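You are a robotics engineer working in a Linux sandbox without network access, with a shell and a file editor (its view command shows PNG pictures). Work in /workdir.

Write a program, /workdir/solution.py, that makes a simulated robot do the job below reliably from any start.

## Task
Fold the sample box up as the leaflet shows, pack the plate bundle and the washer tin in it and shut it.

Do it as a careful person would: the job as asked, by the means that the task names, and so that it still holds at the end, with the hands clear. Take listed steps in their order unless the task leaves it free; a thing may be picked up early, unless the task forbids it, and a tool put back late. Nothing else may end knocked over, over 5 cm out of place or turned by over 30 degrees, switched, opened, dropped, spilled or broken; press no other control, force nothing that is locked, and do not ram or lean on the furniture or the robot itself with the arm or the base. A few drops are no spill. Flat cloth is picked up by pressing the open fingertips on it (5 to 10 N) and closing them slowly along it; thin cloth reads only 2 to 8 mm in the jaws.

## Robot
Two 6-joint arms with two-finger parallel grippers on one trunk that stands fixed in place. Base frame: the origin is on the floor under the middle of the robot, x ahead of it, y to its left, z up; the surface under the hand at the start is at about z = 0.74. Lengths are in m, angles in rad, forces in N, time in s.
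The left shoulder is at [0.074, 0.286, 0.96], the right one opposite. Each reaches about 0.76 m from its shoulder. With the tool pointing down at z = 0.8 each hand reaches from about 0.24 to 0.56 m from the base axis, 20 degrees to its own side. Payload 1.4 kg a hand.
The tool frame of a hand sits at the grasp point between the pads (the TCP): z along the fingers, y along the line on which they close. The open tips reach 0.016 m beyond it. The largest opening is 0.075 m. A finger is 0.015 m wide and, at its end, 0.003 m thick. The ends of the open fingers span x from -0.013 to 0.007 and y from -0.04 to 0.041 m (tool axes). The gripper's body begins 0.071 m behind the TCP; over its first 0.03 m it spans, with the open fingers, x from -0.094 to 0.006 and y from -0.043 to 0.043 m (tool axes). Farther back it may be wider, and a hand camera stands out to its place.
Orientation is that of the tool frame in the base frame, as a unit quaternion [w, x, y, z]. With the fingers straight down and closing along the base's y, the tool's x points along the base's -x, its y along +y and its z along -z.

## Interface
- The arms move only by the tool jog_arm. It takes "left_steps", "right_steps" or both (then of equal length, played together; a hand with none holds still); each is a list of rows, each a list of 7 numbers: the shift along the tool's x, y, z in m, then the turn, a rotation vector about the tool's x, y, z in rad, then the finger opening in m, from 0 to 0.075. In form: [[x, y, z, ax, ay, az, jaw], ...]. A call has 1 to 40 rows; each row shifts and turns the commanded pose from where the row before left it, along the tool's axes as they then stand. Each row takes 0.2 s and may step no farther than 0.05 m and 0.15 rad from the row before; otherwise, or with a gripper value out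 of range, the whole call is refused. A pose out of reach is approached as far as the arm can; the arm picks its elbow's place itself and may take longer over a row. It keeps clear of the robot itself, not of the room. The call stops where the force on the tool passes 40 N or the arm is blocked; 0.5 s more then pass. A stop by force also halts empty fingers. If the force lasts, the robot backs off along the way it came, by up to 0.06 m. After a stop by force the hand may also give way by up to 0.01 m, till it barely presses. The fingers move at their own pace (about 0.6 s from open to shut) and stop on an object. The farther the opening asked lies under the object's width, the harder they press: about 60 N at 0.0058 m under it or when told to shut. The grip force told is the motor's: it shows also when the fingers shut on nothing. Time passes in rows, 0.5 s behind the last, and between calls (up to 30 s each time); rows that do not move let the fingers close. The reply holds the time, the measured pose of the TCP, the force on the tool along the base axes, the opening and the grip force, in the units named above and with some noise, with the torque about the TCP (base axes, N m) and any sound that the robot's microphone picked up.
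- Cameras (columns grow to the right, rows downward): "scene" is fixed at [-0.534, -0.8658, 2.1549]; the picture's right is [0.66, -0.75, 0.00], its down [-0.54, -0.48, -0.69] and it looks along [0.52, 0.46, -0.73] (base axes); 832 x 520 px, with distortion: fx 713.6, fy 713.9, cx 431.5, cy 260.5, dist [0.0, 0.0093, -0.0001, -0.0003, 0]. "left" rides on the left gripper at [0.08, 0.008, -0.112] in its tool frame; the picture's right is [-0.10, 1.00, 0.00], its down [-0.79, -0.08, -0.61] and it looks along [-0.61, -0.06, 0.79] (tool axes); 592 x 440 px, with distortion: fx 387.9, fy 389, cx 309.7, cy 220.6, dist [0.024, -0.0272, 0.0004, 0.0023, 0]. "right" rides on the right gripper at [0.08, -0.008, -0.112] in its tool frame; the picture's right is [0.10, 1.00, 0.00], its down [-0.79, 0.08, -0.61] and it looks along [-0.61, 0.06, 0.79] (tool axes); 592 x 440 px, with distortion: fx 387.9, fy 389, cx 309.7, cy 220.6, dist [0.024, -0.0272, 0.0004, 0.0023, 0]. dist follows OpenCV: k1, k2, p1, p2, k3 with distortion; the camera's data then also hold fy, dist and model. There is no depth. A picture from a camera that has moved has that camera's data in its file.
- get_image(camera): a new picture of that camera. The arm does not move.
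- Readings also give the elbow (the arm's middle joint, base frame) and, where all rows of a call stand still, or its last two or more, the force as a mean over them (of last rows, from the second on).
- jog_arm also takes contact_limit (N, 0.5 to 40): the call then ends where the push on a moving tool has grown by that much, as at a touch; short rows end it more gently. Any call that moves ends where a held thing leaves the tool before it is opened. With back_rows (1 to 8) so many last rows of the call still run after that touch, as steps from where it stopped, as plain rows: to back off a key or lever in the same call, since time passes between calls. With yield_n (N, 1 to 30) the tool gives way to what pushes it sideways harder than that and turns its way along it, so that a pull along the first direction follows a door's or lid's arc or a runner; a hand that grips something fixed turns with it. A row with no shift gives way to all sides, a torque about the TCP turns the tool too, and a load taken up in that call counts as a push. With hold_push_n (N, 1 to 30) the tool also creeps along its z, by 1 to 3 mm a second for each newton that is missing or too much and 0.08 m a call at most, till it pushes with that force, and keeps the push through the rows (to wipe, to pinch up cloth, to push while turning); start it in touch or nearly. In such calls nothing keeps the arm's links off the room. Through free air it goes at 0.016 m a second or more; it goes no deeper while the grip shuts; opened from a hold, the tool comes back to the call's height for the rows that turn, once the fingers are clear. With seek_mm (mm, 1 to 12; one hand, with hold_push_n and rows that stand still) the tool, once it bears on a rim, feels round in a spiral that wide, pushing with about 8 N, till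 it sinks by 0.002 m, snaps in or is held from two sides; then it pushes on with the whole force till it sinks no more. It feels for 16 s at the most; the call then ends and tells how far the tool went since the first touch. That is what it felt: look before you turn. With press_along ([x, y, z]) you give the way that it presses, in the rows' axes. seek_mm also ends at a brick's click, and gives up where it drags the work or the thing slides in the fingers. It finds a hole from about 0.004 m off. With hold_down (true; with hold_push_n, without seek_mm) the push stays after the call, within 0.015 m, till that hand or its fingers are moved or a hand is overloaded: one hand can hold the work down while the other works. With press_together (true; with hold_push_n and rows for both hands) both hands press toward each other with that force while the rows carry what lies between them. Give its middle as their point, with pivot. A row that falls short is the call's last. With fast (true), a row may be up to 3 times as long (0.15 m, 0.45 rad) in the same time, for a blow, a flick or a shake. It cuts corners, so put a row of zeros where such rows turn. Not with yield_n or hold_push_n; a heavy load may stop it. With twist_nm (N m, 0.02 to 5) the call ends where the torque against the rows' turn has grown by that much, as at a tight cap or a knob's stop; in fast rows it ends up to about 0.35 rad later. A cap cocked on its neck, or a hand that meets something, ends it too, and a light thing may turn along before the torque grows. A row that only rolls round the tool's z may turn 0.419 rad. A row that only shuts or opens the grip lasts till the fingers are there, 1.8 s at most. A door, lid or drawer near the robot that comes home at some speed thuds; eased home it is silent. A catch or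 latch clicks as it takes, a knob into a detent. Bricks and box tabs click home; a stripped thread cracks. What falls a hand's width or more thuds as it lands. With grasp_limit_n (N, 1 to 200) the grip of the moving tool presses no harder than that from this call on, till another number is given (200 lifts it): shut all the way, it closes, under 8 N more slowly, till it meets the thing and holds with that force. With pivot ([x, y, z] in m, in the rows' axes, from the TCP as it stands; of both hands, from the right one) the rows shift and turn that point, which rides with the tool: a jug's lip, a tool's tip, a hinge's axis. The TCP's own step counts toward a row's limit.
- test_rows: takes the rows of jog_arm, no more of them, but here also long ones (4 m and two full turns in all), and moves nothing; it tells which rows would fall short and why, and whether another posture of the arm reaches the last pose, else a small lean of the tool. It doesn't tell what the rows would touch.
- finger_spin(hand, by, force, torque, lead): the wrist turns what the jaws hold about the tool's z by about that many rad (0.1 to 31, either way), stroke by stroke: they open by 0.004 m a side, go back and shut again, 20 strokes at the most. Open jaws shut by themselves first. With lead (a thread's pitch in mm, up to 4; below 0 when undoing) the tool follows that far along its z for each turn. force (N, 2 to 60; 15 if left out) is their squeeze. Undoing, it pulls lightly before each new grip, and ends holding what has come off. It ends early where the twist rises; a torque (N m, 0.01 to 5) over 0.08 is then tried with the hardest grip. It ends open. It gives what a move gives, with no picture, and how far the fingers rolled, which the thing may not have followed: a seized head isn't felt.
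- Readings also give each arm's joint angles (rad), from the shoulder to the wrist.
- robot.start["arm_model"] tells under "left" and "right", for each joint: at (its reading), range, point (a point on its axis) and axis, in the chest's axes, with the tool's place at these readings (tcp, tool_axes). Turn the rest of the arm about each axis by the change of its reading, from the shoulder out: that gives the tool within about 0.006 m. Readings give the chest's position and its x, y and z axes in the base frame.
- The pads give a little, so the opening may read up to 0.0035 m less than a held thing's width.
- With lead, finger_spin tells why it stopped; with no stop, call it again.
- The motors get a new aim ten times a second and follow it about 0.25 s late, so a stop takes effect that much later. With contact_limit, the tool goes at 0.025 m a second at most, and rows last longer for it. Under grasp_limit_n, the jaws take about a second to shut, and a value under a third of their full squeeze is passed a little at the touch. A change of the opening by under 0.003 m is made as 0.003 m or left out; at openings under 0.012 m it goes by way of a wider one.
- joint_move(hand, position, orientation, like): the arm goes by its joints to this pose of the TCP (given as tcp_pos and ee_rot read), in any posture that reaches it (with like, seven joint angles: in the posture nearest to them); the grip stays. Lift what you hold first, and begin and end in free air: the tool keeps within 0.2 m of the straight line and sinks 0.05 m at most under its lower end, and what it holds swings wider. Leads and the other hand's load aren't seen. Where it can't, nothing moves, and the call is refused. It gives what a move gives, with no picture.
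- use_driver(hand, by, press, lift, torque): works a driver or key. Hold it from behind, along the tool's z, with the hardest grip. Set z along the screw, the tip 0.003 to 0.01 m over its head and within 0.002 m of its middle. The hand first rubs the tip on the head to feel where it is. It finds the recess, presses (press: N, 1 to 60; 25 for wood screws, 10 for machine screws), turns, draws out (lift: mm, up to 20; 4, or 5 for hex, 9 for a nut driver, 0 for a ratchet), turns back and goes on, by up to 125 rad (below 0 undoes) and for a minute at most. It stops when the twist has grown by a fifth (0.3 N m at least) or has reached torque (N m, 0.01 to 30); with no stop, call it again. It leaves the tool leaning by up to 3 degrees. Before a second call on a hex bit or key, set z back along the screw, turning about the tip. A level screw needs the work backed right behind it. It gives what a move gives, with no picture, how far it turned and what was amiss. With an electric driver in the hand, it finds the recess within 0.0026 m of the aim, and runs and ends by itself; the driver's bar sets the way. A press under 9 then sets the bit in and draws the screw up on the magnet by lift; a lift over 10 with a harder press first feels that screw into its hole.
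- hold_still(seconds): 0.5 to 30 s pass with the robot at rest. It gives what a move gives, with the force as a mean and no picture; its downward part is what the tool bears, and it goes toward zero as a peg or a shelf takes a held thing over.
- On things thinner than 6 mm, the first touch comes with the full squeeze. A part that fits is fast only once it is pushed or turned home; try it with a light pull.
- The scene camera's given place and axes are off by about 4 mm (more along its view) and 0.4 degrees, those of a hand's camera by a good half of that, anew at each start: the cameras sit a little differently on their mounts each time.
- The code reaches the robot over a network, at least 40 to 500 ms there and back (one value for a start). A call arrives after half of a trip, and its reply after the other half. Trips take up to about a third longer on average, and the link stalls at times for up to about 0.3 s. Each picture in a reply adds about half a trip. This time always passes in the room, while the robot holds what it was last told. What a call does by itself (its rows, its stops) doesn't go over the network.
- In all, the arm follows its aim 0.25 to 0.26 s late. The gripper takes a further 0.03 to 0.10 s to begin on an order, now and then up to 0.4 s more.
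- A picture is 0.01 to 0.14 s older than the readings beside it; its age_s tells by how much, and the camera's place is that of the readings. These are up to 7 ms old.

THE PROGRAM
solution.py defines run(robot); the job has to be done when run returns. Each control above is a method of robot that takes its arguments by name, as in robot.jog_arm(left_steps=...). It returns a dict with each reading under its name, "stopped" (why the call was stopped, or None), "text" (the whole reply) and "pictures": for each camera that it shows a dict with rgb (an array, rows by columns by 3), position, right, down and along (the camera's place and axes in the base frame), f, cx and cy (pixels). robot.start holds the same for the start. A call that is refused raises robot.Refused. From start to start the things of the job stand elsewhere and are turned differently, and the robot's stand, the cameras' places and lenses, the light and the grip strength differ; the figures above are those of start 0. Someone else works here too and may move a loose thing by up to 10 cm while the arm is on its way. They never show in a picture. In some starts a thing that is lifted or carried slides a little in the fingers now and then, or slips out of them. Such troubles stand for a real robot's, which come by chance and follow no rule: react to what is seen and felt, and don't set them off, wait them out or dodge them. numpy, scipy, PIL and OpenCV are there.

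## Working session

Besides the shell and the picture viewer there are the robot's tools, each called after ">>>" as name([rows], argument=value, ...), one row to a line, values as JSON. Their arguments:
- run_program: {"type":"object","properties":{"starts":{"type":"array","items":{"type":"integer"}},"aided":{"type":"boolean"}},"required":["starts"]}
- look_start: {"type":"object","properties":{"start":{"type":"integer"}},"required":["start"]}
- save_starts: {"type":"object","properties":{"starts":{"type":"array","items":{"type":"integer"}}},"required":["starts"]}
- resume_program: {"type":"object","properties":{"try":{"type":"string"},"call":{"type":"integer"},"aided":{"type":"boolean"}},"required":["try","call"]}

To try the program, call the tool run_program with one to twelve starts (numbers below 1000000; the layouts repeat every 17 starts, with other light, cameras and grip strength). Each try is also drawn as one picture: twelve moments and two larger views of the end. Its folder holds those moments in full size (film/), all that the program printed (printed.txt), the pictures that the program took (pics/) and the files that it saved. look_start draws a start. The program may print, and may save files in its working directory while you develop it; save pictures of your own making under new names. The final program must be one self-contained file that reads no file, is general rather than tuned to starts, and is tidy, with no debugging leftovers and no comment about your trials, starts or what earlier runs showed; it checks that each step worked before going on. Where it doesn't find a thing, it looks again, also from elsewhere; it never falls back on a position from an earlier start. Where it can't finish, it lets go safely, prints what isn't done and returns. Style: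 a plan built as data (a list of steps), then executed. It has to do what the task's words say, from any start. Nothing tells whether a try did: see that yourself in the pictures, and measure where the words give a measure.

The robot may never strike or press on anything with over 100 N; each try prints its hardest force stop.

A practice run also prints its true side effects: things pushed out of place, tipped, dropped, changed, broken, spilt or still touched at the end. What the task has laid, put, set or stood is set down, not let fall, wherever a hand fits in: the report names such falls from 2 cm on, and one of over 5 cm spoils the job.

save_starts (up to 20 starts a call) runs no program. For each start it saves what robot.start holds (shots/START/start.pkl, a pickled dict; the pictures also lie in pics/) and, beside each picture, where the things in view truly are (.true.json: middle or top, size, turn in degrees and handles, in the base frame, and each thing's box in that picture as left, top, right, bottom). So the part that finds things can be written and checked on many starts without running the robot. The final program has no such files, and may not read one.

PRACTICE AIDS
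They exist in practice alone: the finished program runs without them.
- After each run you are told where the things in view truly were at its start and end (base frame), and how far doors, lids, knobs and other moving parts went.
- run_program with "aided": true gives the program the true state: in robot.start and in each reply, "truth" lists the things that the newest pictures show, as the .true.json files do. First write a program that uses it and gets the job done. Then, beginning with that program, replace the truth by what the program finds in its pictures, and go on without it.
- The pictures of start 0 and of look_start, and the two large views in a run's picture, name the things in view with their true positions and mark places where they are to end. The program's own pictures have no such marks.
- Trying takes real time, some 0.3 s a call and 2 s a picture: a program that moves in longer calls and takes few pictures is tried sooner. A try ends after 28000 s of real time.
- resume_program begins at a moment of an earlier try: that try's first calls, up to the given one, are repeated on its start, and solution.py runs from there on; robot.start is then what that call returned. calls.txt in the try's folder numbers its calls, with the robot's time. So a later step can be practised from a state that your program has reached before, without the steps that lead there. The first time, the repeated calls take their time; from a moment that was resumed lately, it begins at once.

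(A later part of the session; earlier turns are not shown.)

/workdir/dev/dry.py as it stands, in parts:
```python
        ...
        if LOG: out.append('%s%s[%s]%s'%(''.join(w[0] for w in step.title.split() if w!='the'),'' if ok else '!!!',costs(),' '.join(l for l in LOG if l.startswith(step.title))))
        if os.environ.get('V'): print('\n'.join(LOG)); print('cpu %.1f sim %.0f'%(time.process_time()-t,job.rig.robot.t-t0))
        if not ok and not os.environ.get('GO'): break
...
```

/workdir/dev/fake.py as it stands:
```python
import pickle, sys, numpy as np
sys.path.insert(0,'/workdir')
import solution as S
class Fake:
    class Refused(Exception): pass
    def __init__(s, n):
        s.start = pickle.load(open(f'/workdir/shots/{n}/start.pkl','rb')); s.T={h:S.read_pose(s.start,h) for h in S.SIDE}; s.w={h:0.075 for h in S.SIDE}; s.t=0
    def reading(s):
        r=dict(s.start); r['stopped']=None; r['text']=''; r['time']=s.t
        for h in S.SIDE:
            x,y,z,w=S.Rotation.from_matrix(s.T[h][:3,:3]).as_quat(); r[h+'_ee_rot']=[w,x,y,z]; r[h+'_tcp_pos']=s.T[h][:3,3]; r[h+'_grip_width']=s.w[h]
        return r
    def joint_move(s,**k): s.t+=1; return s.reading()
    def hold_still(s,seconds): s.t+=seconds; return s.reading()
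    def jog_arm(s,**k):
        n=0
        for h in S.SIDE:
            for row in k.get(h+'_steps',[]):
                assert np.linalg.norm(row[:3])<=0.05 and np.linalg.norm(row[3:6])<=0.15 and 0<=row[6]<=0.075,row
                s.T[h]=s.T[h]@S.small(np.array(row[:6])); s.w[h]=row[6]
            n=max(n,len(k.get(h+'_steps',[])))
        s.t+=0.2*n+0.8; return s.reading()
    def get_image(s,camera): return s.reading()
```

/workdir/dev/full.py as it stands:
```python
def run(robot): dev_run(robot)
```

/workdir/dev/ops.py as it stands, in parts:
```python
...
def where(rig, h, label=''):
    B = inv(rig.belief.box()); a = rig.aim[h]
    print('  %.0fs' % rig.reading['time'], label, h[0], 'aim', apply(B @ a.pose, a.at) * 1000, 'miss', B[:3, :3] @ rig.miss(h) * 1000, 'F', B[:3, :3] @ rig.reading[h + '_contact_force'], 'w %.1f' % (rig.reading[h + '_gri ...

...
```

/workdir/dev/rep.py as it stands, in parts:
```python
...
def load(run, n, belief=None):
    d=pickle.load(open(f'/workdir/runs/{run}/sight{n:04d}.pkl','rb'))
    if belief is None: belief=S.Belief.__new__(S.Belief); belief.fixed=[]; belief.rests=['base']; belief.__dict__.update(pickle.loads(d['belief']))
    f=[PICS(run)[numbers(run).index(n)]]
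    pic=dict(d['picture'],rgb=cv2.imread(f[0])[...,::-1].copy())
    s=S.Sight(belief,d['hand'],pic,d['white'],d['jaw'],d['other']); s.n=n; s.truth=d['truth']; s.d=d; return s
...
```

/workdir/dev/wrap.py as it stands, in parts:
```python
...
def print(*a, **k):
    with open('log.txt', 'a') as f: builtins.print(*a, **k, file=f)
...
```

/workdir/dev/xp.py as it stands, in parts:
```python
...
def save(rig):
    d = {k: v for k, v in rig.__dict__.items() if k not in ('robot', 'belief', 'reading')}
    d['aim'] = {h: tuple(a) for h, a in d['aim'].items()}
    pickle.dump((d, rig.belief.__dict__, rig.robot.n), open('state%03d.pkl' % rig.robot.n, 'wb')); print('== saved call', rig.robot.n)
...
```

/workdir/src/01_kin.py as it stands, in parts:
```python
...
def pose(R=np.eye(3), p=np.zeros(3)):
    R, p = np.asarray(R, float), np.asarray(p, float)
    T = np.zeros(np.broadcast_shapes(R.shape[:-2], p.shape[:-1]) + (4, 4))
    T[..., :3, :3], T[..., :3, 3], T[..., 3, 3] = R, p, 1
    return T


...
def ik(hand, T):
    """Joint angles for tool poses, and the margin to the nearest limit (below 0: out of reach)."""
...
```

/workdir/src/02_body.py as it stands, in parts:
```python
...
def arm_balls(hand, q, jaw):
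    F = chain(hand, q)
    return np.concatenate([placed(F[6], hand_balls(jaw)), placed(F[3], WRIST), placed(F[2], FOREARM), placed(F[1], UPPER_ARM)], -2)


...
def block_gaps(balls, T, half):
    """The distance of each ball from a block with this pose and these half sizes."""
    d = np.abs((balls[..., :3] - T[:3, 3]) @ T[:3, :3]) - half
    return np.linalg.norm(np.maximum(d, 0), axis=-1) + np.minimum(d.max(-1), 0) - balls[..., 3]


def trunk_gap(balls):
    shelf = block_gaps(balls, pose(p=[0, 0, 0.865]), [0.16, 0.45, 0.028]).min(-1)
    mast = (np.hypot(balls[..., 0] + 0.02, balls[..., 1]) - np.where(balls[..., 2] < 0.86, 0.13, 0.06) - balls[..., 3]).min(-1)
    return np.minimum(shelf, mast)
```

```bash
cd /workdir && cat runs/082_start15/log.txt | cut -c1-700; cat > dev/pb.py <<'E'
import os; os.environ['OFFLINE']='1'
import sys,pickle,re,numpy as np; sys.path.insert(0,'/workdir'); import solution as S
np.set_printoptions(precision=0,suppress=True)
D=pickle.load(open('/workdir/runs/082_start15/probe.pkl','rb')); res=[]
nf=len(S.FINGER); names=['finger']*2*nf+['palm']*4+['cam']*6+['body']*12+['wrist']*3+['fore']*9+['upper']*5
for Ts,t in D:
    m=re.search(r"row (\d+)[^\n]*?body",t)
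    ks=[int(x) for x in re.findall(r"row (\d+): the arm would meet",t)]
    q=S.ik('right',Ts)[0]; B=S.arm_balls('right',q,0.045)
    if not ks: res.append((S.trunk_gap(B).min()*1000,'free')); continue
    k=ks[0]-1
    if k==0: continue
    g=S.trunk_gap(B[k][:,None]); i=g.argmin(); res.append((g[i]*1000,names[i],i,B[k,i]*1000,Ts[k][:3,2].round(1).tolist(),Ts[k][:3,0].round(1).tolist()))
res.sort(key=lambda r:-r[0])
for r in [r for r in res if r[1]!='free'][:22]: print('%.0f'%r[0],*r[1:])
print([int(r[0]) for r in res if r[1]!='free']); print('free',[int(r[0]) for r in res if r[1]=='free'])
E
python3 dev/pb.py
```

```text
110
right hand would fall short: row 25, 26, 27, 28, 29, 30, 31, 32, 33, 34, 35, 36, 37, 38 (row 25: the arm would meet the robot's body; short by 0.007 m and 0.0 rad; no clear posture reaches the last pose from here)
26 cam 51 [ 129. -262.  937.   18.] [0.2, 0.1, -1.0] [-1.0, 0.1, -0.2]
23 finger 30 [ 175. -245.  914.    3.] [0.1, 0.0, -1.0] [0.2, 1.0, 0.1]
23 finger 26 [ 189. -221.  833.    7.] [-0.2, 0.4, -0.9] [-0.1, 0.9, 0.4]
21 finger 21 [ 146. -282.  917.    3.] [-0.1, -0.2, -1.0] [-0.0, 1.0, -0.2]
20 cam 51 [ 198. -256.  864.   18.] [-0.2, 0.3, -1.0] [-0.3, -0.9, -0.2]
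19 finger 0 [ 157. -237.  915.    3.] [0.2, 0.2, -1.0] [0.4, -0.9, -0.1]
19 finger 6 [ 186. -234.  895.    8.] [-0.1, 0.1, -1.0] [-0.9, -0.5, -0.0]
19 body 60 [ 195. -165.  874.   16.] [0.0, 0.5, -0.8] [0.2, -0.8, -0.5]
18 body 61 [191. -93. 823.  16.] [0.1, -0.5, -0.8] [0.1, -0.8, 0.5]
18 finger 3 [ 182. -139.  829.    5.] [-0.5, -0.0, -0.9] [-0.8, -0.3, 0.4]
18 finger 22 [181. -24. 832.   4.] [-0.4, 0.5, -0.8] [-0.2, 0.8, 0.6]
18 body 63 [ 194. -117.  883.   16.] [-0.0, -0.5, -0.9] [-0.4, -0.8, 0.4]
17 finger 14 [ 183. -279.  838.    6.] [-0.3, 0.5, -0.8] [0.0, -0.9, -0.5]
17 body 55 [ 193. -155.  896.   16.] [-0.0, -0.3, -1.0] [-0.3, 0.9, -0.3]
17 body 60 [ 193. -143.  875.   16.] [-0.0, 0.4, -0.9] [0.4, -0.9, -0.3]
16 finger 22 [ 178. -189.  828.    4.] [-0.3, 0.5, -0.8] [-0.7, 0.5, 0.5]
16 finger 0 [ 179. -201.  836.    3.] [-0.2, -0.1, -1.0] [-0.4, -0.9, 0.2]
15 body 60 [191. -97. 847.  16.] [0.1, -0.4, -0.9] [0.3, -0.9, 0.4]
15 body 60 [190. -88. 901.  16.] [-0.2, 0.3, -0.9] [0.3, -0.9, -0.3]
14 body 60 [190. -89. 888.  16.] [0.0, -0.3, -1.0] [0.5, -0.8, 0.3]
14 finger 23 [179. -62. 835.   4.] [-0.3, 0.5, -0.8] [-0.4, 0.7, 0.6]
14 finger 21 [ 177. -201.  847.    3.] [-0.2, 0.6, -0.8] [-0.2, 0.7, 0.6]
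[26, 22, 22, 21, 19, 19, 18, 18, 18, 18, 18, 17, 17, 17, 16, 16, 15, 15, 14, 14, 14, 13, 13, 13, 12, 12, 12, 11, 11, 11, 11, 10, 10, 9, 8, 8, 7, 6, 5, 5, 4, 4, 3, 2, 2, 2, 1, 0, -1, -2, -4, -5, -8, -8, -8, -9, -10, -10, -16, -18, -24, -25, -28, -29, -59]
free [18, 14, 5, -4, -5, -6, -19, -21, -25, -26, -29, -30, -51]
```

```bash
cd /workdir && cat >> dev/pb.py <<'E'
print('---')
from scipy.optimize import minimize
H=[];F=[]
for Ts,t in D:
    ks=[int(x) for x in re.findall(r"row (\d+): the arm would meet",t)]
    B=S.arm_balls('right',S.ik('right',Ts)[0],0.045)
    if not ks: F.append(B)
    elif ks[0]>1: H.append(B[:ks[0]])
def gap(B,p):
    sh=S.block_gaps(B,S.pose(p=[0,0,(p[1]+p[2])/2]),[p[0],0.45,(p[2]-p[1])/2]).min(-1)
    ma=(np.hypot(B[...,0]+0.02,B[...,1])-np.where(B[...,2]<0.86,p[3],p[4])-B[...,3]).min(-1)
    return np.minimum(sh,ma)
def cost(p):
    a=np.array([gap(B,p).min() for B in H]); b=np.array([gap(B,p).min() for B in F])
    return (np.abs(a)*np.where(a>0,3,1)).sum()+np.maximum(-b,0).sum()
for p0 in ([0.172,0.83,0.9,0.13,0.06],[0.175,0.85,0.9,0.1,0.06]):
    r=minimize(cost,p0,method='Nelder-Mead'); print(r.x*1000,r.fun); print(sorted(int(gap(B,r.x).min()*1000) for B in H)); print(sorted(int(gap(B,r.x).min()*1000) for B in F))
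for B in H:
    if gap(B,r.x).min()<-0.012:
        k=gap(B,r.x).argmin(); g=gap(B[k][:,None],r.x); i=g.argmin(); print(int(g[i]*1000),names[i],B[k,i]*1000)
E
python3 dev/pb.py | sed -n '/---/,$p'
```

```text
---
[175. 803. 888. 136.  58.] 1.0666689979578277
[-57, -30, -28, -22, -20, -20, -19, -19, -15, -15, -13, -12, -12, -11, -11, -11, -10, -9, -9, -9, -8, -7, -6, -6, -6, -6, -5, -5, -5, -5, -4, -3, -3, -3, -3, -2, -2, -2, -2, -2, -1, -1, -1, -1, -1, 0, 0, 0, 0, 0, 0, 0, 1, 1, 2, 2, 4, 4, 4, 4, 5, 23, 24, 26, 31]
[-49, -25, -25, -21, -21, -20, -13, -6, 0, 0, 3, 7, 23]
[179. 829. 871. 148.   1.] 0.9645808781421328
[-23, -20, -15, -14, -13, -11, -11, -10, -10, -9, -9, -9, -8, -8, -7, -7, -7, -7, -7, -7, -7, -6, -6, -6, -5, -5, -5, -5, -5, -5, -5, -4, -4, -3, -3, -2, -2, -2, -2, -2, -2, -1, -1, -1, -1, -1, -1, 0, 0, 0, 0, 0, 0, 0, 0, 0, 2, 3, 3, 6, 17, 39, 40, 40, 41]
[-13, -8, -8, -8, -4, 3, 5, 6, 10, 17, 17, 30, 40]
-13 finger [168. -37. 861.   3.]
-23 finger [ 155. -124.  851.    3.]
-20 palm [ 192. -165.  866.   34.]
-15 finger [ 166. -157.  850.    3.]
-14 cam [182. -74. 842.  18.]
```

```bash
cd /workdir && sed -i 's/\[0.16, 0.45, 0.028\]/[0.171, 0.45, 0.028]/' src/02_body.py && dev/mk.sh dev/wrap.py dev/full.py && cd dev && cat par.sh && GO=1 timeout 550 python3 dry.py 080_start15; cd ..; python3 -c "
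from PIL import Image
a=Image.open('runs/080_start15/map.png'); a=a.resize((a.width*2,a.height*2),0); b=Image.open('runs/080_start15/pics/000_scene.png').convert('RGB'); M=Image.new('RGB',(832+640,520)); M.paste(b,(0,0)); M.paste(a,(832,0)); M.save('v/m.png')"
```

```text
2331 solution.py
#!/bin/bash
# par.sh run...   dry runs, two at a time
printf '%s\n' "$@" | xargs -P 2 -n 1 sh -c 'timeout 400 python3 dry.py $0 2>&1 | tail -3 | cut -c1-900'
```

View /workdir/v/m.png

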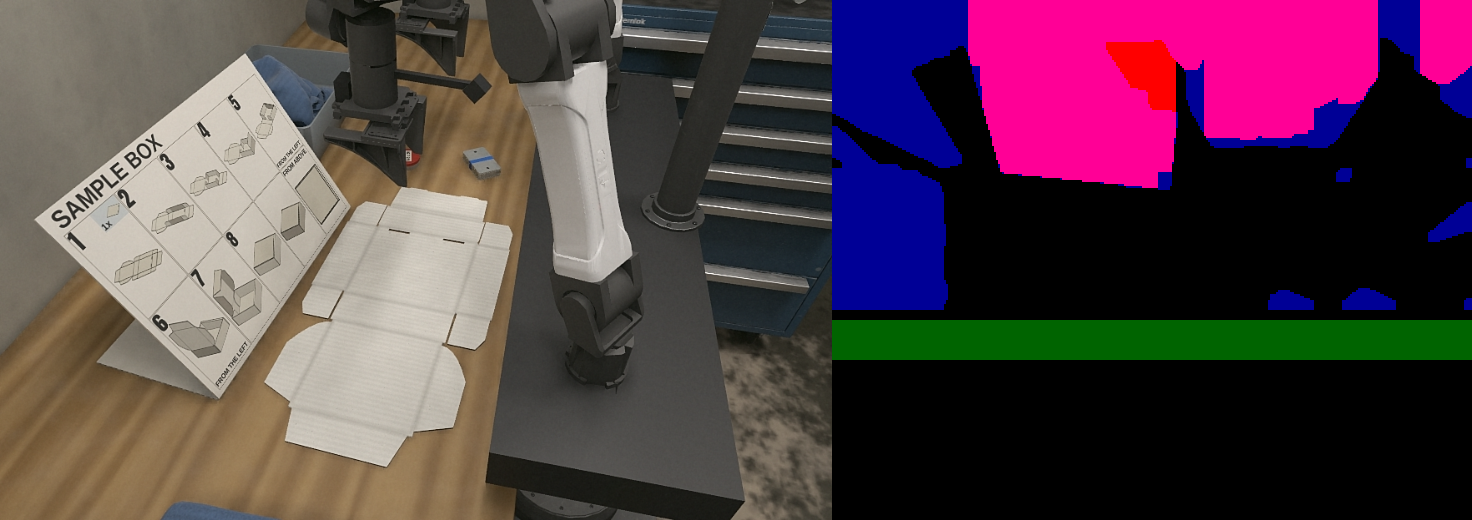

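```bash
cd /workdir/dev && sed -i "s|^        if os.environ.get('V'): print|        if os.environ.get('P') and LOG: print(out[-1][:200], job.belief.x[:3]*[1000,1000,57.3], 'cpu %.0f'%(time.process_time()-t), flush=True)\n&|" dry.py && (P=1 GO=1 timeout 1500 python3 dry.py 080_start15 > /tmp/dry15.txt 2>&1 &) ; sleep 1; echo started
```

```text
started
```

>>> run_program(starts=[1,6,9,13,14,16], aided=true)

```text
start 1: the program ran to its end; ended at 994 s after 350 calls; force stops 0; side effects: none; picture: runs/083_start1/film.png
truly, at the start (base frame, m): sample box middle [0.411, 0.174, 0.741], turned 177.0 degrees; plate bundle middle [0.301, -0.339, 0.748], turned 134.0 degrees; sample box inside top [0.411, 0.172, 0.743], turned 177.0 degrees; washer tin middle [0.417, -0.276, 0.748], turned -96.0 degrees; sample box right back ear middle [0.292, 0.072, 0.741], turned to 0.0 degrees (shut 90.0, open 0.0); sample box right side middle [0.297, 0.179, 0.741], turned to -0.0 degrees (shut 90.0, open 0.0); sample box back wall middle [0.406, 0.065, 0.741], turned to -0.0 degrees (shut 90.0, open 0.0); sample box right lid wing middle [0.298, -0.038, 0.741], turned to 0.0 degrees (shut 90.0, open 0.0); sample box lid middle [0.401, -0.039, 0.741], turned to 0.0 degrees (shut 90.0, open 0.0); sample box right front ear middle [0.302, 0.287, 0.741], turned to -0.0 degrees (shut 90.0, open 0.0); sample box front wall middle [0.416, 0.283, 0.741], turned to -0.0 degrees (shut 90.0, open 0.0); sample box left back ear middle [0.52, 0.062, 0.741], turned to 0.0 degrees (shut 90.0, open 0.0); sample box left side middle [0.525, 0.169, 0.741], turned to -0.0 degrees (shut 90.0, open 0.0); sample box wall top middle [0.417, 0.314, 0.741], turned to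 -0.0 degrees (shut 90.0, open 0.0); sample box left lid wing middle [0.504, -0.047, 0.741], turned to 0.0 degrees (shut 90.0, open 0.0); sample box lid flap middle [0.396, -0.138, 0.741], turned to 0.0 degrees (shut 90.0, open 0.0)
truly, at the end (base frame, m): folded work shirt middle [0.39, 0.546, 0.769], turned -89.0 degrees; sample box wall top middle [0.399, 0.174, 0.797], turned to 90.3 degrees (shut 90.0, open 0.0); sample box front wall middle [0.399, 0.178, 0.769], turned to 89.5 degrees (shut 90.0, open 0.0); ear defenders middle [0.0, -0.85, 1.001], turned 170.0 degrees; sample box lid flap middle [0.399, 0.166, 0.767], turned to 85.2 degrees (shut 90.0, open 0.0)
truly, parts that move: sample box right back ear turns from 90 (shut) to 0 (open) degrees: 0 at the start, -13.3 to 159.3 on the way, 89.5 at the end; sample box right side turns from 90 (shut) to 0 (open) degrees: -0 at the start, -0 to 141.1 on the way, 89.8 at the end; sample box back wall turns from 90 (shut) to 0 (open) degrees: -0 at the start, -3.1 to 90.4 on the way, 87.9 at the end; sample box right lid wing turns from 90 (shut) to 0 (open) degrees: 0 at the start, 0 to 160.1 on the way, 94.8 at the end; sample box lid turns from 90 (shut) to 0 (open) degrees: 0 at the start, -1.3 to 94.6 on the way, 94.6 at the end; sample box right front ear turns from 90 (shut) to 0 (open) degrees: -0 at the start, -13.3 to 154.3 on the way, 89.6 at the end; sample box front wall turns from 90 (shut) to 0 (open) degrees: -0 at the start, -0.1 to 90.4 on the way, 89.5 at the end; sample box left back ear turns from 90 (shut) to 0 (open) degrees: 0 at the start, -11.7 to 150 on the way, 89.6 at the end
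END None

start 6: the program ran to its end; ended at 1040 s after 400 calls; force stops 0; side effects: none; picture: runs/083_start6/film.png
truly, at the start (base frame, m): sample box middle [0.387, 0.093, 0.741], turned 145.0 degrees; plate bundle middle [0.295, -0.389, 0.748], turned 17.0 degrees; sample box inside top [0.386, 0.092, 0.743], turned 145.0 degrees; washer tin middle [0.393, -0.365, 0.748], turned -52.0 degrees; folded work shirt middle [0.39, 0.496, 0.769], turned -89.0 degrees; folded work shirt middle [0.407, 0.501, 0.749], turned -91.0 degrees; sample box right front ear middle [0.357, 0.247, 0.741], turned to -0.0 degrees (shut 90.0, open 0.0); sample box left lid wing middle [0.346, -0.143, 0.741], turned to 0.0 degrees (shut 90.0, open 0.0); sample box lid flap middle [0.206, -0.161, 0.741], turned to 0.0 degrees (shut 90.0, open 0.0); sample box right side middle [0.294, 0.16, 0.741], turned to -0.0 degrees (shut 90.0, open 0.0); sample box lid middle [0.264, -0.08, 0.741], turned to -0.0 degrees (shut 90.0, open 0.0); sample box inner wall middle [0.486, 0.233, 0.741], turned to -0.0 degrees (shut 90.0, open 0.0); sample box wall top middle [0.469, 0.208, 0.741], turned to -0.0 degrees (shut 90.0, open 0.0); sample box front wall middle [0.451, 0.183, 0.741], turned to -0.0 degrees (shut 90.0, open 0.0); sample box left back ear middle [0.418, -0.06, 0.741], turned to 0.0 degrees (shut 90.0, open 0.0); sample box back wall middle [0.324, 0.004, 0.741], turned to -0.0 degrees (shut 90.0, open 0.0)
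truly, at the end (base frame, m): sample box middle [0.411, 0.065, 0.741], turned -177.0 degrees; plate bundle middle [0.295, -0.389, 0.748], turned 17.0 degrees; sample box inside top [0.411, 0.063, 0.743], turned -177.0 degrees; washer tin middle [0.393, -0.365, 0.748], turned -52.0 degrees; folded work shirt middle [0.39, 0.496, 0.769], turned -89.0 degrees; folded work shirt middle [0.407, 0.501, 0.749], turned -91.0 degrees; sample box lid flap middle [0.423, -0.195, 0.867], turned to 68.7 degrees (shut 90.0, open 0.0); sample box right lid wing middle [0.339, -0.127, 0.827], turned to 93.5 degrees (shut 90.0, open 0.0); sample box lid middle [0.42, -0.131, 0.807], turned to -0.9 degrees (shut 90.0, open 0.0); sample box wall top middle [0.408, 0.143, 0.797], turned to 89.3 degrees (shut 90.0, open 0.0); sample box front wall middle [0.407, 0.146, 0.769], turned to 89.5 degrees (shut 90.0, open 0.0); sample box inner wall middle [0.408, 0.139, 0.769], turned to 89.9 degrees (shut 90.0, open 0.0)
truly, parts that move: sample box right front ear turns from 90 (shut) to 0 (open) degrees: -0 at the start, -12.6 to 152.6 on the way, 89.6 at the end; sample box left lid wing turns from 90 (shut) to 0 (open) degrees: 0 at the start, -0.1 to 172 on the way, 102.8 at the end; sample box lid flap turns from 90 (shut) to 0 (open) degrees: 0 at the start, -0.1 to 117.5 on the way, 68.7 at the end; sample box right side turns from 90 (shut) to 0 (open) degrees: -0 at the start, -0 to 140.8 on the way, 89.6 at the end; sample box lid turns from 90 (shut) to 0 (open) degrees: -0 at the start, -1.4 to 12.2 on the way, -0.9 at the end; sample box inner wall turns from 90 (shut) to 0 (open) degrees: -0 at the start, -0 to 105.5 on the way, 89.9 at the end; sample box wall top turns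 from 90 (shut) to 0 (open) degrees: -0 at the start, -0 to 96.9 on the way, 89.3 at the end; sample box front wall turns from 90 (shut) to 0 (open) degrees: -0 at the start, -0.1 to 90.5 on the way, 89.5 at the end
END pack the plate bundle

start 9: the program ran to its end; ended at 1225 s after 385 calls; force stops 1, the hardest at 42 N; side effects: none; picture: runs/083_start9/film.png
truly, at the start (base frame, m): sample box middle [0.492, 0.219, 0.741], turned 170.0 degrees; plate bundle middle [0.5, -0.188, 0.748], turned -80.0 degrees; sample box inside top [0.492, 0.217, 0.743], turned 170.0 degrees; washer tin middle [0.625, -0.223, 0.748], turned -94.0 degrees; sample box right front ear middle [0.398, 0.344, 0.741], turned to -0.0 degrees (shut 90.0, open 0.0); folded work shirt middle [0.54, 0.646, 0.769], turned -89.0 degrees; folded work shirt middle [0.557, 0.651, 0.749], turned -91.0 degrees; sample box inner wall middle [0.521, 0.387, 0.741], turned to 0.0 degrees (shut 90.0, open 0.0); sample box wall top middle [0.516, 0.357, 0.741], turned to -0.0 degrees (shut 90.0, open 0.0); sample box front wall middle [0.511, 0.327, 0.741], turned to -0.0 degrees (shut 90.0, open 0.0); sample box right side middle [0.38, 0.238, 0.741], turned to -0.0 degrees (shut 90.0, open 0.0); sample box left front ear middle [0.623, 0.306, 0.741], turned to -0.0 degrees (shut 90.0, open 0.0)
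truly, at the end (base frame, m): sample box middle [0.435, 0.091, 0.782], turned -169.0 degrees; plate bundle middle [0.556, -0.329, 0.748], turned -80.0 degrees; sample box inside top [0.435, 0.089, 0.783], turned -169.0 degrees; washer tin middle [0.625, -0.223, 0.748], turned -94.0 degrees; folded work shirt middle [0.54, 0.646, 0.769], turned -89.0 degrees; top tool cabinet drawer middle [-0.05, -0.617, 0.872], slid to 0.0 (shut 0.0, open 0.375); folded work shirt middle [0.557, 0.651, 0.749], turned -91.0 degrees; sample box front wall middle [0.424, 0.147, 0.848], turned to 89.5 degrees (shut 90.0, open 0.0); sample box wall top middle [0.427, 0.13, 0.87], turned to 89.3 degrees (shut 90.0, open 0.0); sample box lid flap middle [0.493, -0.205, 0.745], turned to 8.0 degrees (shut 90.0, open 0.0)
truly, parts that move: sample box right front ear turns from 90 (shut) to 0 (open) degrees: -0 at the start, -13.2 to 156.4 on the way, 89.6 at the end; sample box inner wall turns from 90 (shut) to 0 (open) degrees: 0 at the start, 0 to 108.4 on the way, 89.9 at the end; sample box wall top turns from 90 (shut) to 0 (open) degrees: -0 at the start, -0 to 96.9 on the way, 89.3 at the end; sample box front wall turns from 90 (shut) to 0 (open) degrees: -0 at the start, -0.1 to 90.5 on the way, 89.5 at the end; sample box right side turns from 90 (shut) to 0 (open) degrees: -0 at the start, -0.6 to 141.1 on the way, 89.8 at the end; sample box left front ear turns from 90 (shut) to 0 (open) degrees: -0 at the start, -16.3 to 155.1 on the way, 89.6 at the end; sample box right back ear turns from 90 (shut) to 0 (open) degrees: 0 at the start, -13.2 to 158.3 on the way, 88.4 at the end; sample box right lid wing turns from 90 (shut) to 0 (open) degrees: 0 at the start, -0.1 to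 140.8 on the way, 78.5 at the end
END fold the near wing in

start 13: the program ran to its end; ended at 1209 s after 393 calls; force stops 0; side effects: none; picture: runs/083_start13/film.png
truly, at the start (base frame, m): sample box middle [0.513, 0.202, 0.741], turned 162.0 degrees; plate bundle middle [0.499, -0.233, 0.748], turned 55.0 degrees; sample box inside top [0.512, 0.2, 0.743], turned 162.0 degrees; washer tin middle [0.631, -0.16, 0.748], turned -94.0 degrees; sample box right side middle [0.404, 0.237, 0.741], turned to -0.0 degrees (shut 90.0, open 0.0); sample box right back ear middle [0.371, 0.134, 0.741], turned to 0.0 degrees (shut 90.0, open 0.0); sample box right front ear middle [0.437, 0.339, 0.741], turned to -0.0 degrees (shut 90.0, open 0.0); sample box back wall middle [0.479, 0.098, 0.741], turned to -0.0 degrees (shut 90.0, open 0.0); sample box right lid wing middle [0.348, 0.027, 0.741], turned to 0.0 degrees (shut 90.0, open 0.0); sample box front wall middle [0.546, 0.306, 0.741], turned to -0.0 degrees (shut 90.0, open 0.0); sample box lid middle [0.447, -0.001, 0.741], turned to 0.0 degrees (shut 90.0, open 0.0); sample box wall top middle [0.556, 0.335, 0.741], turned to -0.0 degrees (shut 90.0, open 0.0); sample box inner wall middle [0.565, 0.364, 0.741], turned to -0.0 degrees (shut 90.0, open 0.0); sample box left side middle [0.621, 0.167, 0.741], turned to -0.0 degrees (shut 90.0, open 0.0); sample box left back ear middle [0.588, 0.064, 0.741], turned to 0.0 degrees (shut 90.0, open 0.0); sample box lid flap middle [0.417, -0.096, 0.741], turned to 0.0 degrees (shut 90.0, open 0.0)
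truly, at the end (base frame, m): sample box middle [0.446, 0.097, 0.741], turned -180.0 degrees; folded work shirt middle [0.54, 0.646, 0.769], turned -89.0 degrees; top tool cabinet drawer middle [-0.05, -0.617, 0.872], slid to 0.0 (shut 0.0, open 0.375); folded work shirt middle [0.557, 0.651, 0.749], turned -91.0 degrees; sample box wall top middle [0.446, 0.176, 0.796], turned to 90.5 degrees (shut 90.0, open 0.0); second tool cabinet drawer middle [-0.05, -0.617, 0.779], slid to 0.0 (shut 0.0, open 0.375); sample box front wall middle [0.446, 0.179, 0.769], turned to 89.5 degrees (shut 90.0, open 0.0); sample box inner wall middle [0.446, 0.173, 0.769], turned to 89.9 degrees (shut 90.0, open 0.0); sample box lid flap middle [0.446, 0.168, 0.767], turned to 84.1 degrees (shut 90.0, open 0.0)
truly, parts that move: sample box right side turns from 90 (shut) to 0 (open) degrees: -0 at the start, -2.7 to 142 on the way, 90.2 at the end; sample box right back ear turns from 90 (shut) to 0 (open) degrees: 0 at the start, -12.2 to 156.6 on the way, 89.5 at the end; sample box right front ear turns from 90 (shut) to 0 (open) degrees: -0 at the start, -12 to 153.7 on the way, 89.6 at the end; sample box back wall turns from 90 (shut) to 0 (open) degrees: -0 at the start, -2.8 to 90.4 on the way, 87.9 at the end; sample box right lid wing turns from 90 (shut) to 0 (open) degrees: 0 at the start, -0.1 to 165.2 on the way, 98 at the end; sample box front wall turns from 90 (shut) to 0 (open) degrees: -0 at the start, -0.1 to 90.5 on the way, 89.5 at the end; sample box lid turns from 90 (shut) to 0 (open) degrees: 0 at the start, -1.3 to 94.5 on the way, 94.5 at the end; sample box wall top turns from 90 (shut) to 0 (open) degrees: -0 at the start, -0 to 96.5 on the way, 90.5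 at the end
END None

start 14: the program ran to its end; ended at 1055 s after 358 calls; force stops 0; side effects: none; picture: runs/083_start14/film.png
truly, at the start (base frame, m): sample box middle [0.487, 0.222, 0.741], turned 161.0 degrees; plate bundle middle [0.425, -0.236, 0.748], turned 11.0 degrees; sample box inside top [0.487, 0.221, 0.743], turned 161.0 degrees; washer tin middle [0.516, -0.222, 0.748], turned -92.0 degrees; sample box lid flap middle [0.388, -0.074, 0.741], turned to 0.0 degrees (shut 90.0, open 0.0); folded work shirt middle [0.49, 0.596, 0.769], turned -89.0 degrees; folded work shirt middle [0.507, 0.601, 0.749], turned -91.0 degrees; sample box right front ear middle [0.414, 0.361, 0.741], turned to -0.0 degrees (shut 90.0, open 0.0); sample box lid middle [0.419, 0.02, 0.741], turned to 0.0 degrees (shut 90.0, open 0.0); sample box left lid wing middle [0.516, -0.016, 0.741], turned to 0.0 degrees (shut 90.0, open 0.0); sample box right lid wing middle [0.32, 0.05, 0.741], turned to 0.0 degrees (shut 90.0, open 0.0); sample box inner wall middle [0.542, 0.384, 0.741], turned to -0.0 degrees (shut 90.0, open 0.0); sample box wall top middle [0.532, 0.355, 0.741], turned to -0.0 degrees (shut 90.0, open 0.0); sample box right side middle [0.379, 0.259, 0.741], turned to -0.0 degrees (shut 90.0, open 0.0); sample box front wall middle [0.522, 0.326, 0.741], turned to -0.0 degrees (shut 90.0, open 0.0); sample box back wall middle [0.453, 0.119, 0.741], turned to -0.0 degrees (shut 90.0, open 0.0)
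truly, at the end (base frame, m): sample box middle [0.41, 0.09, 0.785], turned -179.0 degrees; plate bundle middle [0.429, -0.344, 0.748], turned 12.0 degrees; sample box inside top [0.41, 0.088, 0.785], turned -179.0 degrees; washer tin middle [0.569, -0.256, 0.748], turned -92.0 degrees; folded work shirt middle [0.49, 0.596, 0.769], turned -89.0 degrees; ear defenders middle [0.1, -0.8, 1.001], turned 170.0 degrees; folded work shirt middle [0.507, 0.601, 0.749], turned -91.0 degrees; sample box right front ear middle [0.352, 0.141, 0.85], turned to 89.6 degrees (shut 90.0, open 0.0); sample box lid flap middle [0.414, -0.21, 0.745], turned to 7.7 degrees (shut 90.0, open 0.0); sample box front wall middle [0.409, 0.145, 0.852], turned to 89.5 degrees (shut 90.0, open 0.0); sample box wall top middle [0.409, 0.128, 0.873], turned to 90.0 degrees (shut 90.0, open 0.0); safety goggles middle [-0.1, -0.7, 0.997], turned -170.0 degrees; top tool cabinet drawer middle [-0.1, -0.667, 0.872], slid to 0.0 (shut 0.0, open 0.375)
truly, parts that move: sample box lid flap turns from 90 (shut) to 0 (open) degrees: 0 at the start, 0 to 31.2 on the way, 7.7 at the end; sample box right front ear turns from 90 (shut) to 0 (open) degrees: -0 at the start, -11.9 to 156.9 on the way, 89.6 at the end; sample box lid turns from 90 (shut) to 0 (open) degrees: 0 at the start, -1.5 to 11.4 on the way, -0.3 at the end; sample box left lid wing turns from 90 (shut) to 0 (open) degrees: 0 at the start, 0 to 84.4 on the way, 84.4 at the end; sample box right lid wing turns from 90 (shut) to 0 (open) degrees: 0 at the start, 0 to 44.5 on the way, 12.1 at the end; sample box inner wall turns from 90 (shut) to 0 (open) degrees: -0 at the start, -0 to 107.9 on the way, 89.3 at the end; sample box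 wall top turns from 90 (shut) to 0 (open) degrees: -0 at the start, -0 to 96.4 on the way, 90 at the end; sample box right side turns from 90 (shut) to 0 (open) degrees: -0 at the start, -0 to 140.5 on the way, 89.7 at the end
END fold the far wing in

start 16: the program ran to its end; ended at 1035 s after 416 calls; force stops 1, the hardest at 40 N; side effects: none; picture: runs/083_start16/film.png
truly, at the start (base frame, m): sample box middle [0.391, 0.214, 0.741], turned 158.0 degrees; plate bundle middle [0.325, -0.231, 0.748], turned 177.0 degrees; sample box inside top [0.391, 0.212, 0.743], turned 158.0 degrees; washer tin middle [0.478, -0.208, 0.748], turned -114.0 degrees; sample box right side middle [0.286, 0.257, 0.741], turned to -0.0 degrees (shut 90.0, open 0.0); sample box back wall middle [0.351, 0.113, 0.741], turned to -0.0 degrees (shut 90.0, open 0.0); sample box right back ear middle [0.246, 0.157, 0.741], turned to 0.0 degrees (shut 90.0, open 0.0); sample box front wall middle [0.432, 0.315, 0.741], turned to -0.0 degrees (shut 90.0, open 0.0); sample box lid flap middle [0.275, -0.076, 0.741], turned to 0.0 degrees (shut 90.0, open 0.0); sample box left side middle [0.497, 0.171, 0.741], turned to -0.0 degrees (shut 90.0, open 0.0); sample box right front ear middle [0.326, 0.356, 0.741], turned to -0.0 degrees (shut 90.0, open 0.0); sample box left back ear middle [0.457, 0.072, 0.741], turned to 0.0 degrees (shut 90.0, open 0.0); sample box wall top middle [0.444, 0.344, 0.741], turned to -0.0 degrees (shut 90.0, open 0.0); sample box lid middle [0.312, 0.016, 0.741], turned to -0.0 degrees (shut 90.0, open 0.0); sample box right lid wing middle [0.215, 0.052, 0.741], turned to 0.0 degrees (shut 90.0, open 0.0); sample box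 inner wall middle [0.455, 0.372, 0.741], turned to -0.0 degrees (shut 90.0, open 0.0)
truly, at the end (base frame, m): sample box middle [0.405, 0.099, 0.741], turned -179.0 degrees; plate bundle middle [0.31, -0.337, 0.748], turned 177.0 degrees; sample box inside top [0.405, 0.097, 0.743], turned -179.0 degrees; washer tin middle [0.565, -0.26, 0.748], turned -115.0 degrees; folded work shirt middle [0.44, 0.596, 0.769], turned -89.0 degrees; folded work shirt middle [0.457, 0.601, 0.749], turned -91.0 degrees; sample box lid flap middle [0.408, -0.155, 0.875], turned to 67.0 degrees (shut 90.0, open 0.0); sample box wall top middle [0.405, 0.178, 0.797], turned to 89.9 degrees (shut 90.0, open 0.0); sample box front wall middle [0.405, 0.181, 0.769], turned to 89.5 degrees (shut 90.0, open 0.0); sample box inner wall middle [0.405, 0.174, 0.769], turned to 89.3 degrees (shut 90.0, open 0.0); sample box left front ear middle [0.462, 0.178, 0.769], turned to 89.6 degrees (shut 90.0, open 0.0)
truly, parts that move: sample box right side turns from 90 (shut) to 0 (open) degrees: -0 at the start, -0.1 to 140 on the way, 89.8 at the end; sample box back wall turns from 90 (shut) to 0 (open) degrees: -0 at the start, -1.6 to 89.2 on the way, 32.6 at the end; sample box right back ear turns from 90 (shut) to 0 (open) degrees: 0 at the start, -8 to 158 on the way, 87.5 at the end; sample box front wall turns from 90 (shut) to 0 (open) degrees: -0 at the start, -0.1 to 90.5 on the way, 89.5 at the end; sample box lid flap turns from 90 (shut) to 0 (open) degrees: 0 at the start, 0 to 114.9 on the way, 67 at the end; sample box left side turns from 90 (shut) to 0 (open) degrees: -0 at the start, -0 to 143.5 on the way, 90 at the end; sample box right front ear turns from 90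 (shut) to 0 (open) degrees: -0 at the start, -7.8 to 155 on the way, 89.6 at the end; sample box left back ear turns from 90 (shut) to 0 (open) degrees: 0 at the start, -20.1 to 153.4 on the way, 85.6 at the end
END pack the plate bundle
```

```bash
cd /workdir && cat /tmp/dry15.txt | cut -c1-230; for r in 6 16; do echo "#### $r"; grep -v "^ *fit" runs/083_start$r/log.txt | sed -n '/=== .*pack the plate bundle attempt 0/,$p' | cut -c1-170 | head -24; done
```

```text
mpba[0.0/10] [327.7  76.   -2.6] cpu 1
mwta[0.0/25] [327.7  76.   -2.6] cpu 1
sbir[0.0/0 0.0/0] [320. -90.  -0.] cpu 1
cfs!!![100.0/None 100.0/None ..21.. 100.0/None 100.0/None]crack the far side: the hands find no room for it [320. -90.  -0.] cpu 9
sfsu[100.0/None 100.0/None ..106.. 100.0/None 0.4/2] [320. -90.  -0.] cpu 50
cns[100.0/None 100.0/None ..5.. 0.0/0 4.0/20] [335. -90.  -0.] cpu 22
snsu!!![100.0/None 100.0/None ..21.. 100.0/None 100.0/None]stand the near side up: the hands find no room for it [335. -90.  -0.] cpu 12
tfbei[3.0/0] [335. -90.  -0.] cpu 2
tnbei!!![100.0/None 100.0/None ..126.. 100.0/None 100.0/None]turn the near back ear in: the hands find no room for it [335. -90.  -0.] cpu 90
tffei[0.4/2] [335. -90.  -0.] cpu 1
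tnfei!!![100.0/None 100.0/None ..126.. 100.0/None 100.0/None]turn the near front ear in: the hands find no room for it [335. -90.  -0.] cpu 72
cfw[6.5/3] [335. -90.  -0.] cpu 2
rfwo[100.0/None 100.0/None ..632.. 1.7/0 2.5/1] [335. -90.  -0.] cpu 406
cfw[0.5/3] [335. -90.  -0.] cpu 3
cnw[0.8/3] [335. -90.  -0.] cpu 4
cf[0.8/0] [335. -90.  -0.] cpu 1
fbwu[1.1/5] [335. -90.  -0.] cpu 5
ffwi[100.0/None 3.4/1 0.1/0 3.4/1] [320. -90.  -0.] cpu 5
fnwi[100.0/None 100.0/None ..10.. 0.8/0 3.7/1] [320.  -90.  -11.5] cpu 11
ffi[0.3/1] [320.  -90.  -11.5] cpu 2
ppb[0.9/14] [320.  -90.  -11.5] cpu 1
pwt[0.0/15] [320.  -90.  -11.5] cpu 1
sl[3.7/0] [320.  -90.  -11.5] cpu 1
080_start15 [320. -90.  -0.] mpba[0.0/10] mwta[0.0/25] sbir[0.0/0 0.0/0] cfs!!![100.0/None 100.0/None ..21.. 100.0/None 100.0/None]crack the far side: the hands find no room for it sfsu[100.0/None 100.0/None ..106.. 100.0/None 0.4
#### 6
=== #329 959s pack the plate bundle attempt 0
    spot #331 plate bundle [ 269.4 -395.9   15.3] ([0.295, -0.389, 0.748], 17.0, 0)
    plan cost 100.0 option None of 16  at [398.8  56.5] 0.7s
pack the plate bundle: no hand gets at the plate bundle
  #336 975s cpu98  base [398.6  55.3 181.1] err [-12.4  -9.3  -1.5] tilt 0
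      bw 30(30) flap 68(69) nw 94(94) nbe 88(88) fw 104(103) fbe 84(84)
=== #336 975s pack the plate bundle attempt 1
    spot #338 plate bundle [ 269.  -396.5   15.6] ([0.295, -0.389, 0.748], 17.0, 0)
    plan cost 100.0 option None of 16  at [398.6  55.3] 0.8s
pack the plate bundle: no hand gets at the plate bundle
  #343 981s cpu100  base [398.4  55.4 181.2] err [-12.7  -9.2  -1.4] tilt 0
      bw 30(30) flap 69(69) nw 94(94) nbe 88(88) fw 105(103) fbe 84(84)
=== #343 981s pack the plate bundle attempt 2
    spot #345 plate bundle [ 267.7 -396.7   15.4] ([0.295, -0.389, 0.748], 17.0, 0)
    plan cost 100.0 option None of 16  at [398.4  55.4] 0.8s
pack the plate bundle: no hand gets at the plate bundle
  #350 988s cpu101  base [398.8  55.8 181.1] err [-12.2  -8.9  -1.5] tilt 0
      bw 30(30) flap 69(69) nw 94(94) nbe 88(88) fw 105(103) fbe 83(84)
=== #350 988s pack the plate bundle attempt 2
    spot #352 plate bundle [ 269.  -396.    15.6] ([0.295, -0.389, 0.748], 17.0, 0)
    plan cost 100.0 option None of 16  at [398.8  55.8] 0.8s
pack the plate bundle: no hand gets at the plate bundle
  #357 995s cpu103  base [399.   55.9 181.3] err [-12.   -8.7  -1.3] tilt 0
      bw 30(30) flap 69(69) nw 94(94) nbe 88(88) fw 105(103) fbe 84(84)
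#### 16
=== #345 950s pack the plate bundle attempt 0
    spot #347 plate bundle [ 304.  -336.5  177.3] ([0.31, -0.337, 0.748], 177.0, 0)
    plan cost 100.0 option None of 16  at [402.1 100.1] 0.7s
pack the plate bundle: no hand gets at the plate bundle
  #352 958s cpu90  base [402.6  98.9 180.3] err [-2.9 -0.1 -0.3] tilt 0
      bw 32(33) flap 66(67) nw 98(97) nbe 86(88) fw 103(103) fbe 86(86)
=== #352 958s pack the plate bundle attempt 1
    spot #354 plate bundle [ 303.4 -337.1   -3.7] ([0.31, -0.337, 0.748], 177.0, 0)
    plan cost 100.0 option None of 16  at [402.6  98.9] 0.7s
pack the plate bundle: no hand gets at the plate bundle
  #359 966s cpu92  base [402.6  99.1 180.3] err [-2.9  0.  -0.2] tilt 0
      bw 32(33) flap 66(67) nw 98(97) nbe 86(88) fw 103(103) fbe 86(86)
=== #359 966s pack the plate bundle attempt 2
    spot #361 plate bundle [ 303.4 -337.2  177.2] ([0.31, -0.337, 0.748], 177.0, 0)
    plan cost 100.0 option None of 16  at [402.6  99.1] 0.8s
pack the plate bundle: no hand gets at the plate bundle
  #366 974s cpu93  base [402.8  99.1 180.4] err [-2.8  0.1 -0.1] tilt 0
      bw 32(33) flap 66(67) nw 99(97) nbe 86(88) fw 103(103) fbe 85(86)
=== #366 974s pack the plate bundle attempt 2
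    spot #368 plate bundle [ 304.  -337.    -2.9] ([0.31, -0.337, 0.748], 177.0, 0)
    plan cost 100.0 option None of 16  at [402.8  99.1] 0.7s
pack the plate bundle: no hand gets at the plate bundle
  #373 982s cpu95  base [402.8  99.3 180.4] err [-2.8  0.3 -0.1] tilt 0
      bw 33(33) flap 66(67) nw 99(97) nbe 86(88) fw 103(103) fbe 85(86)
```

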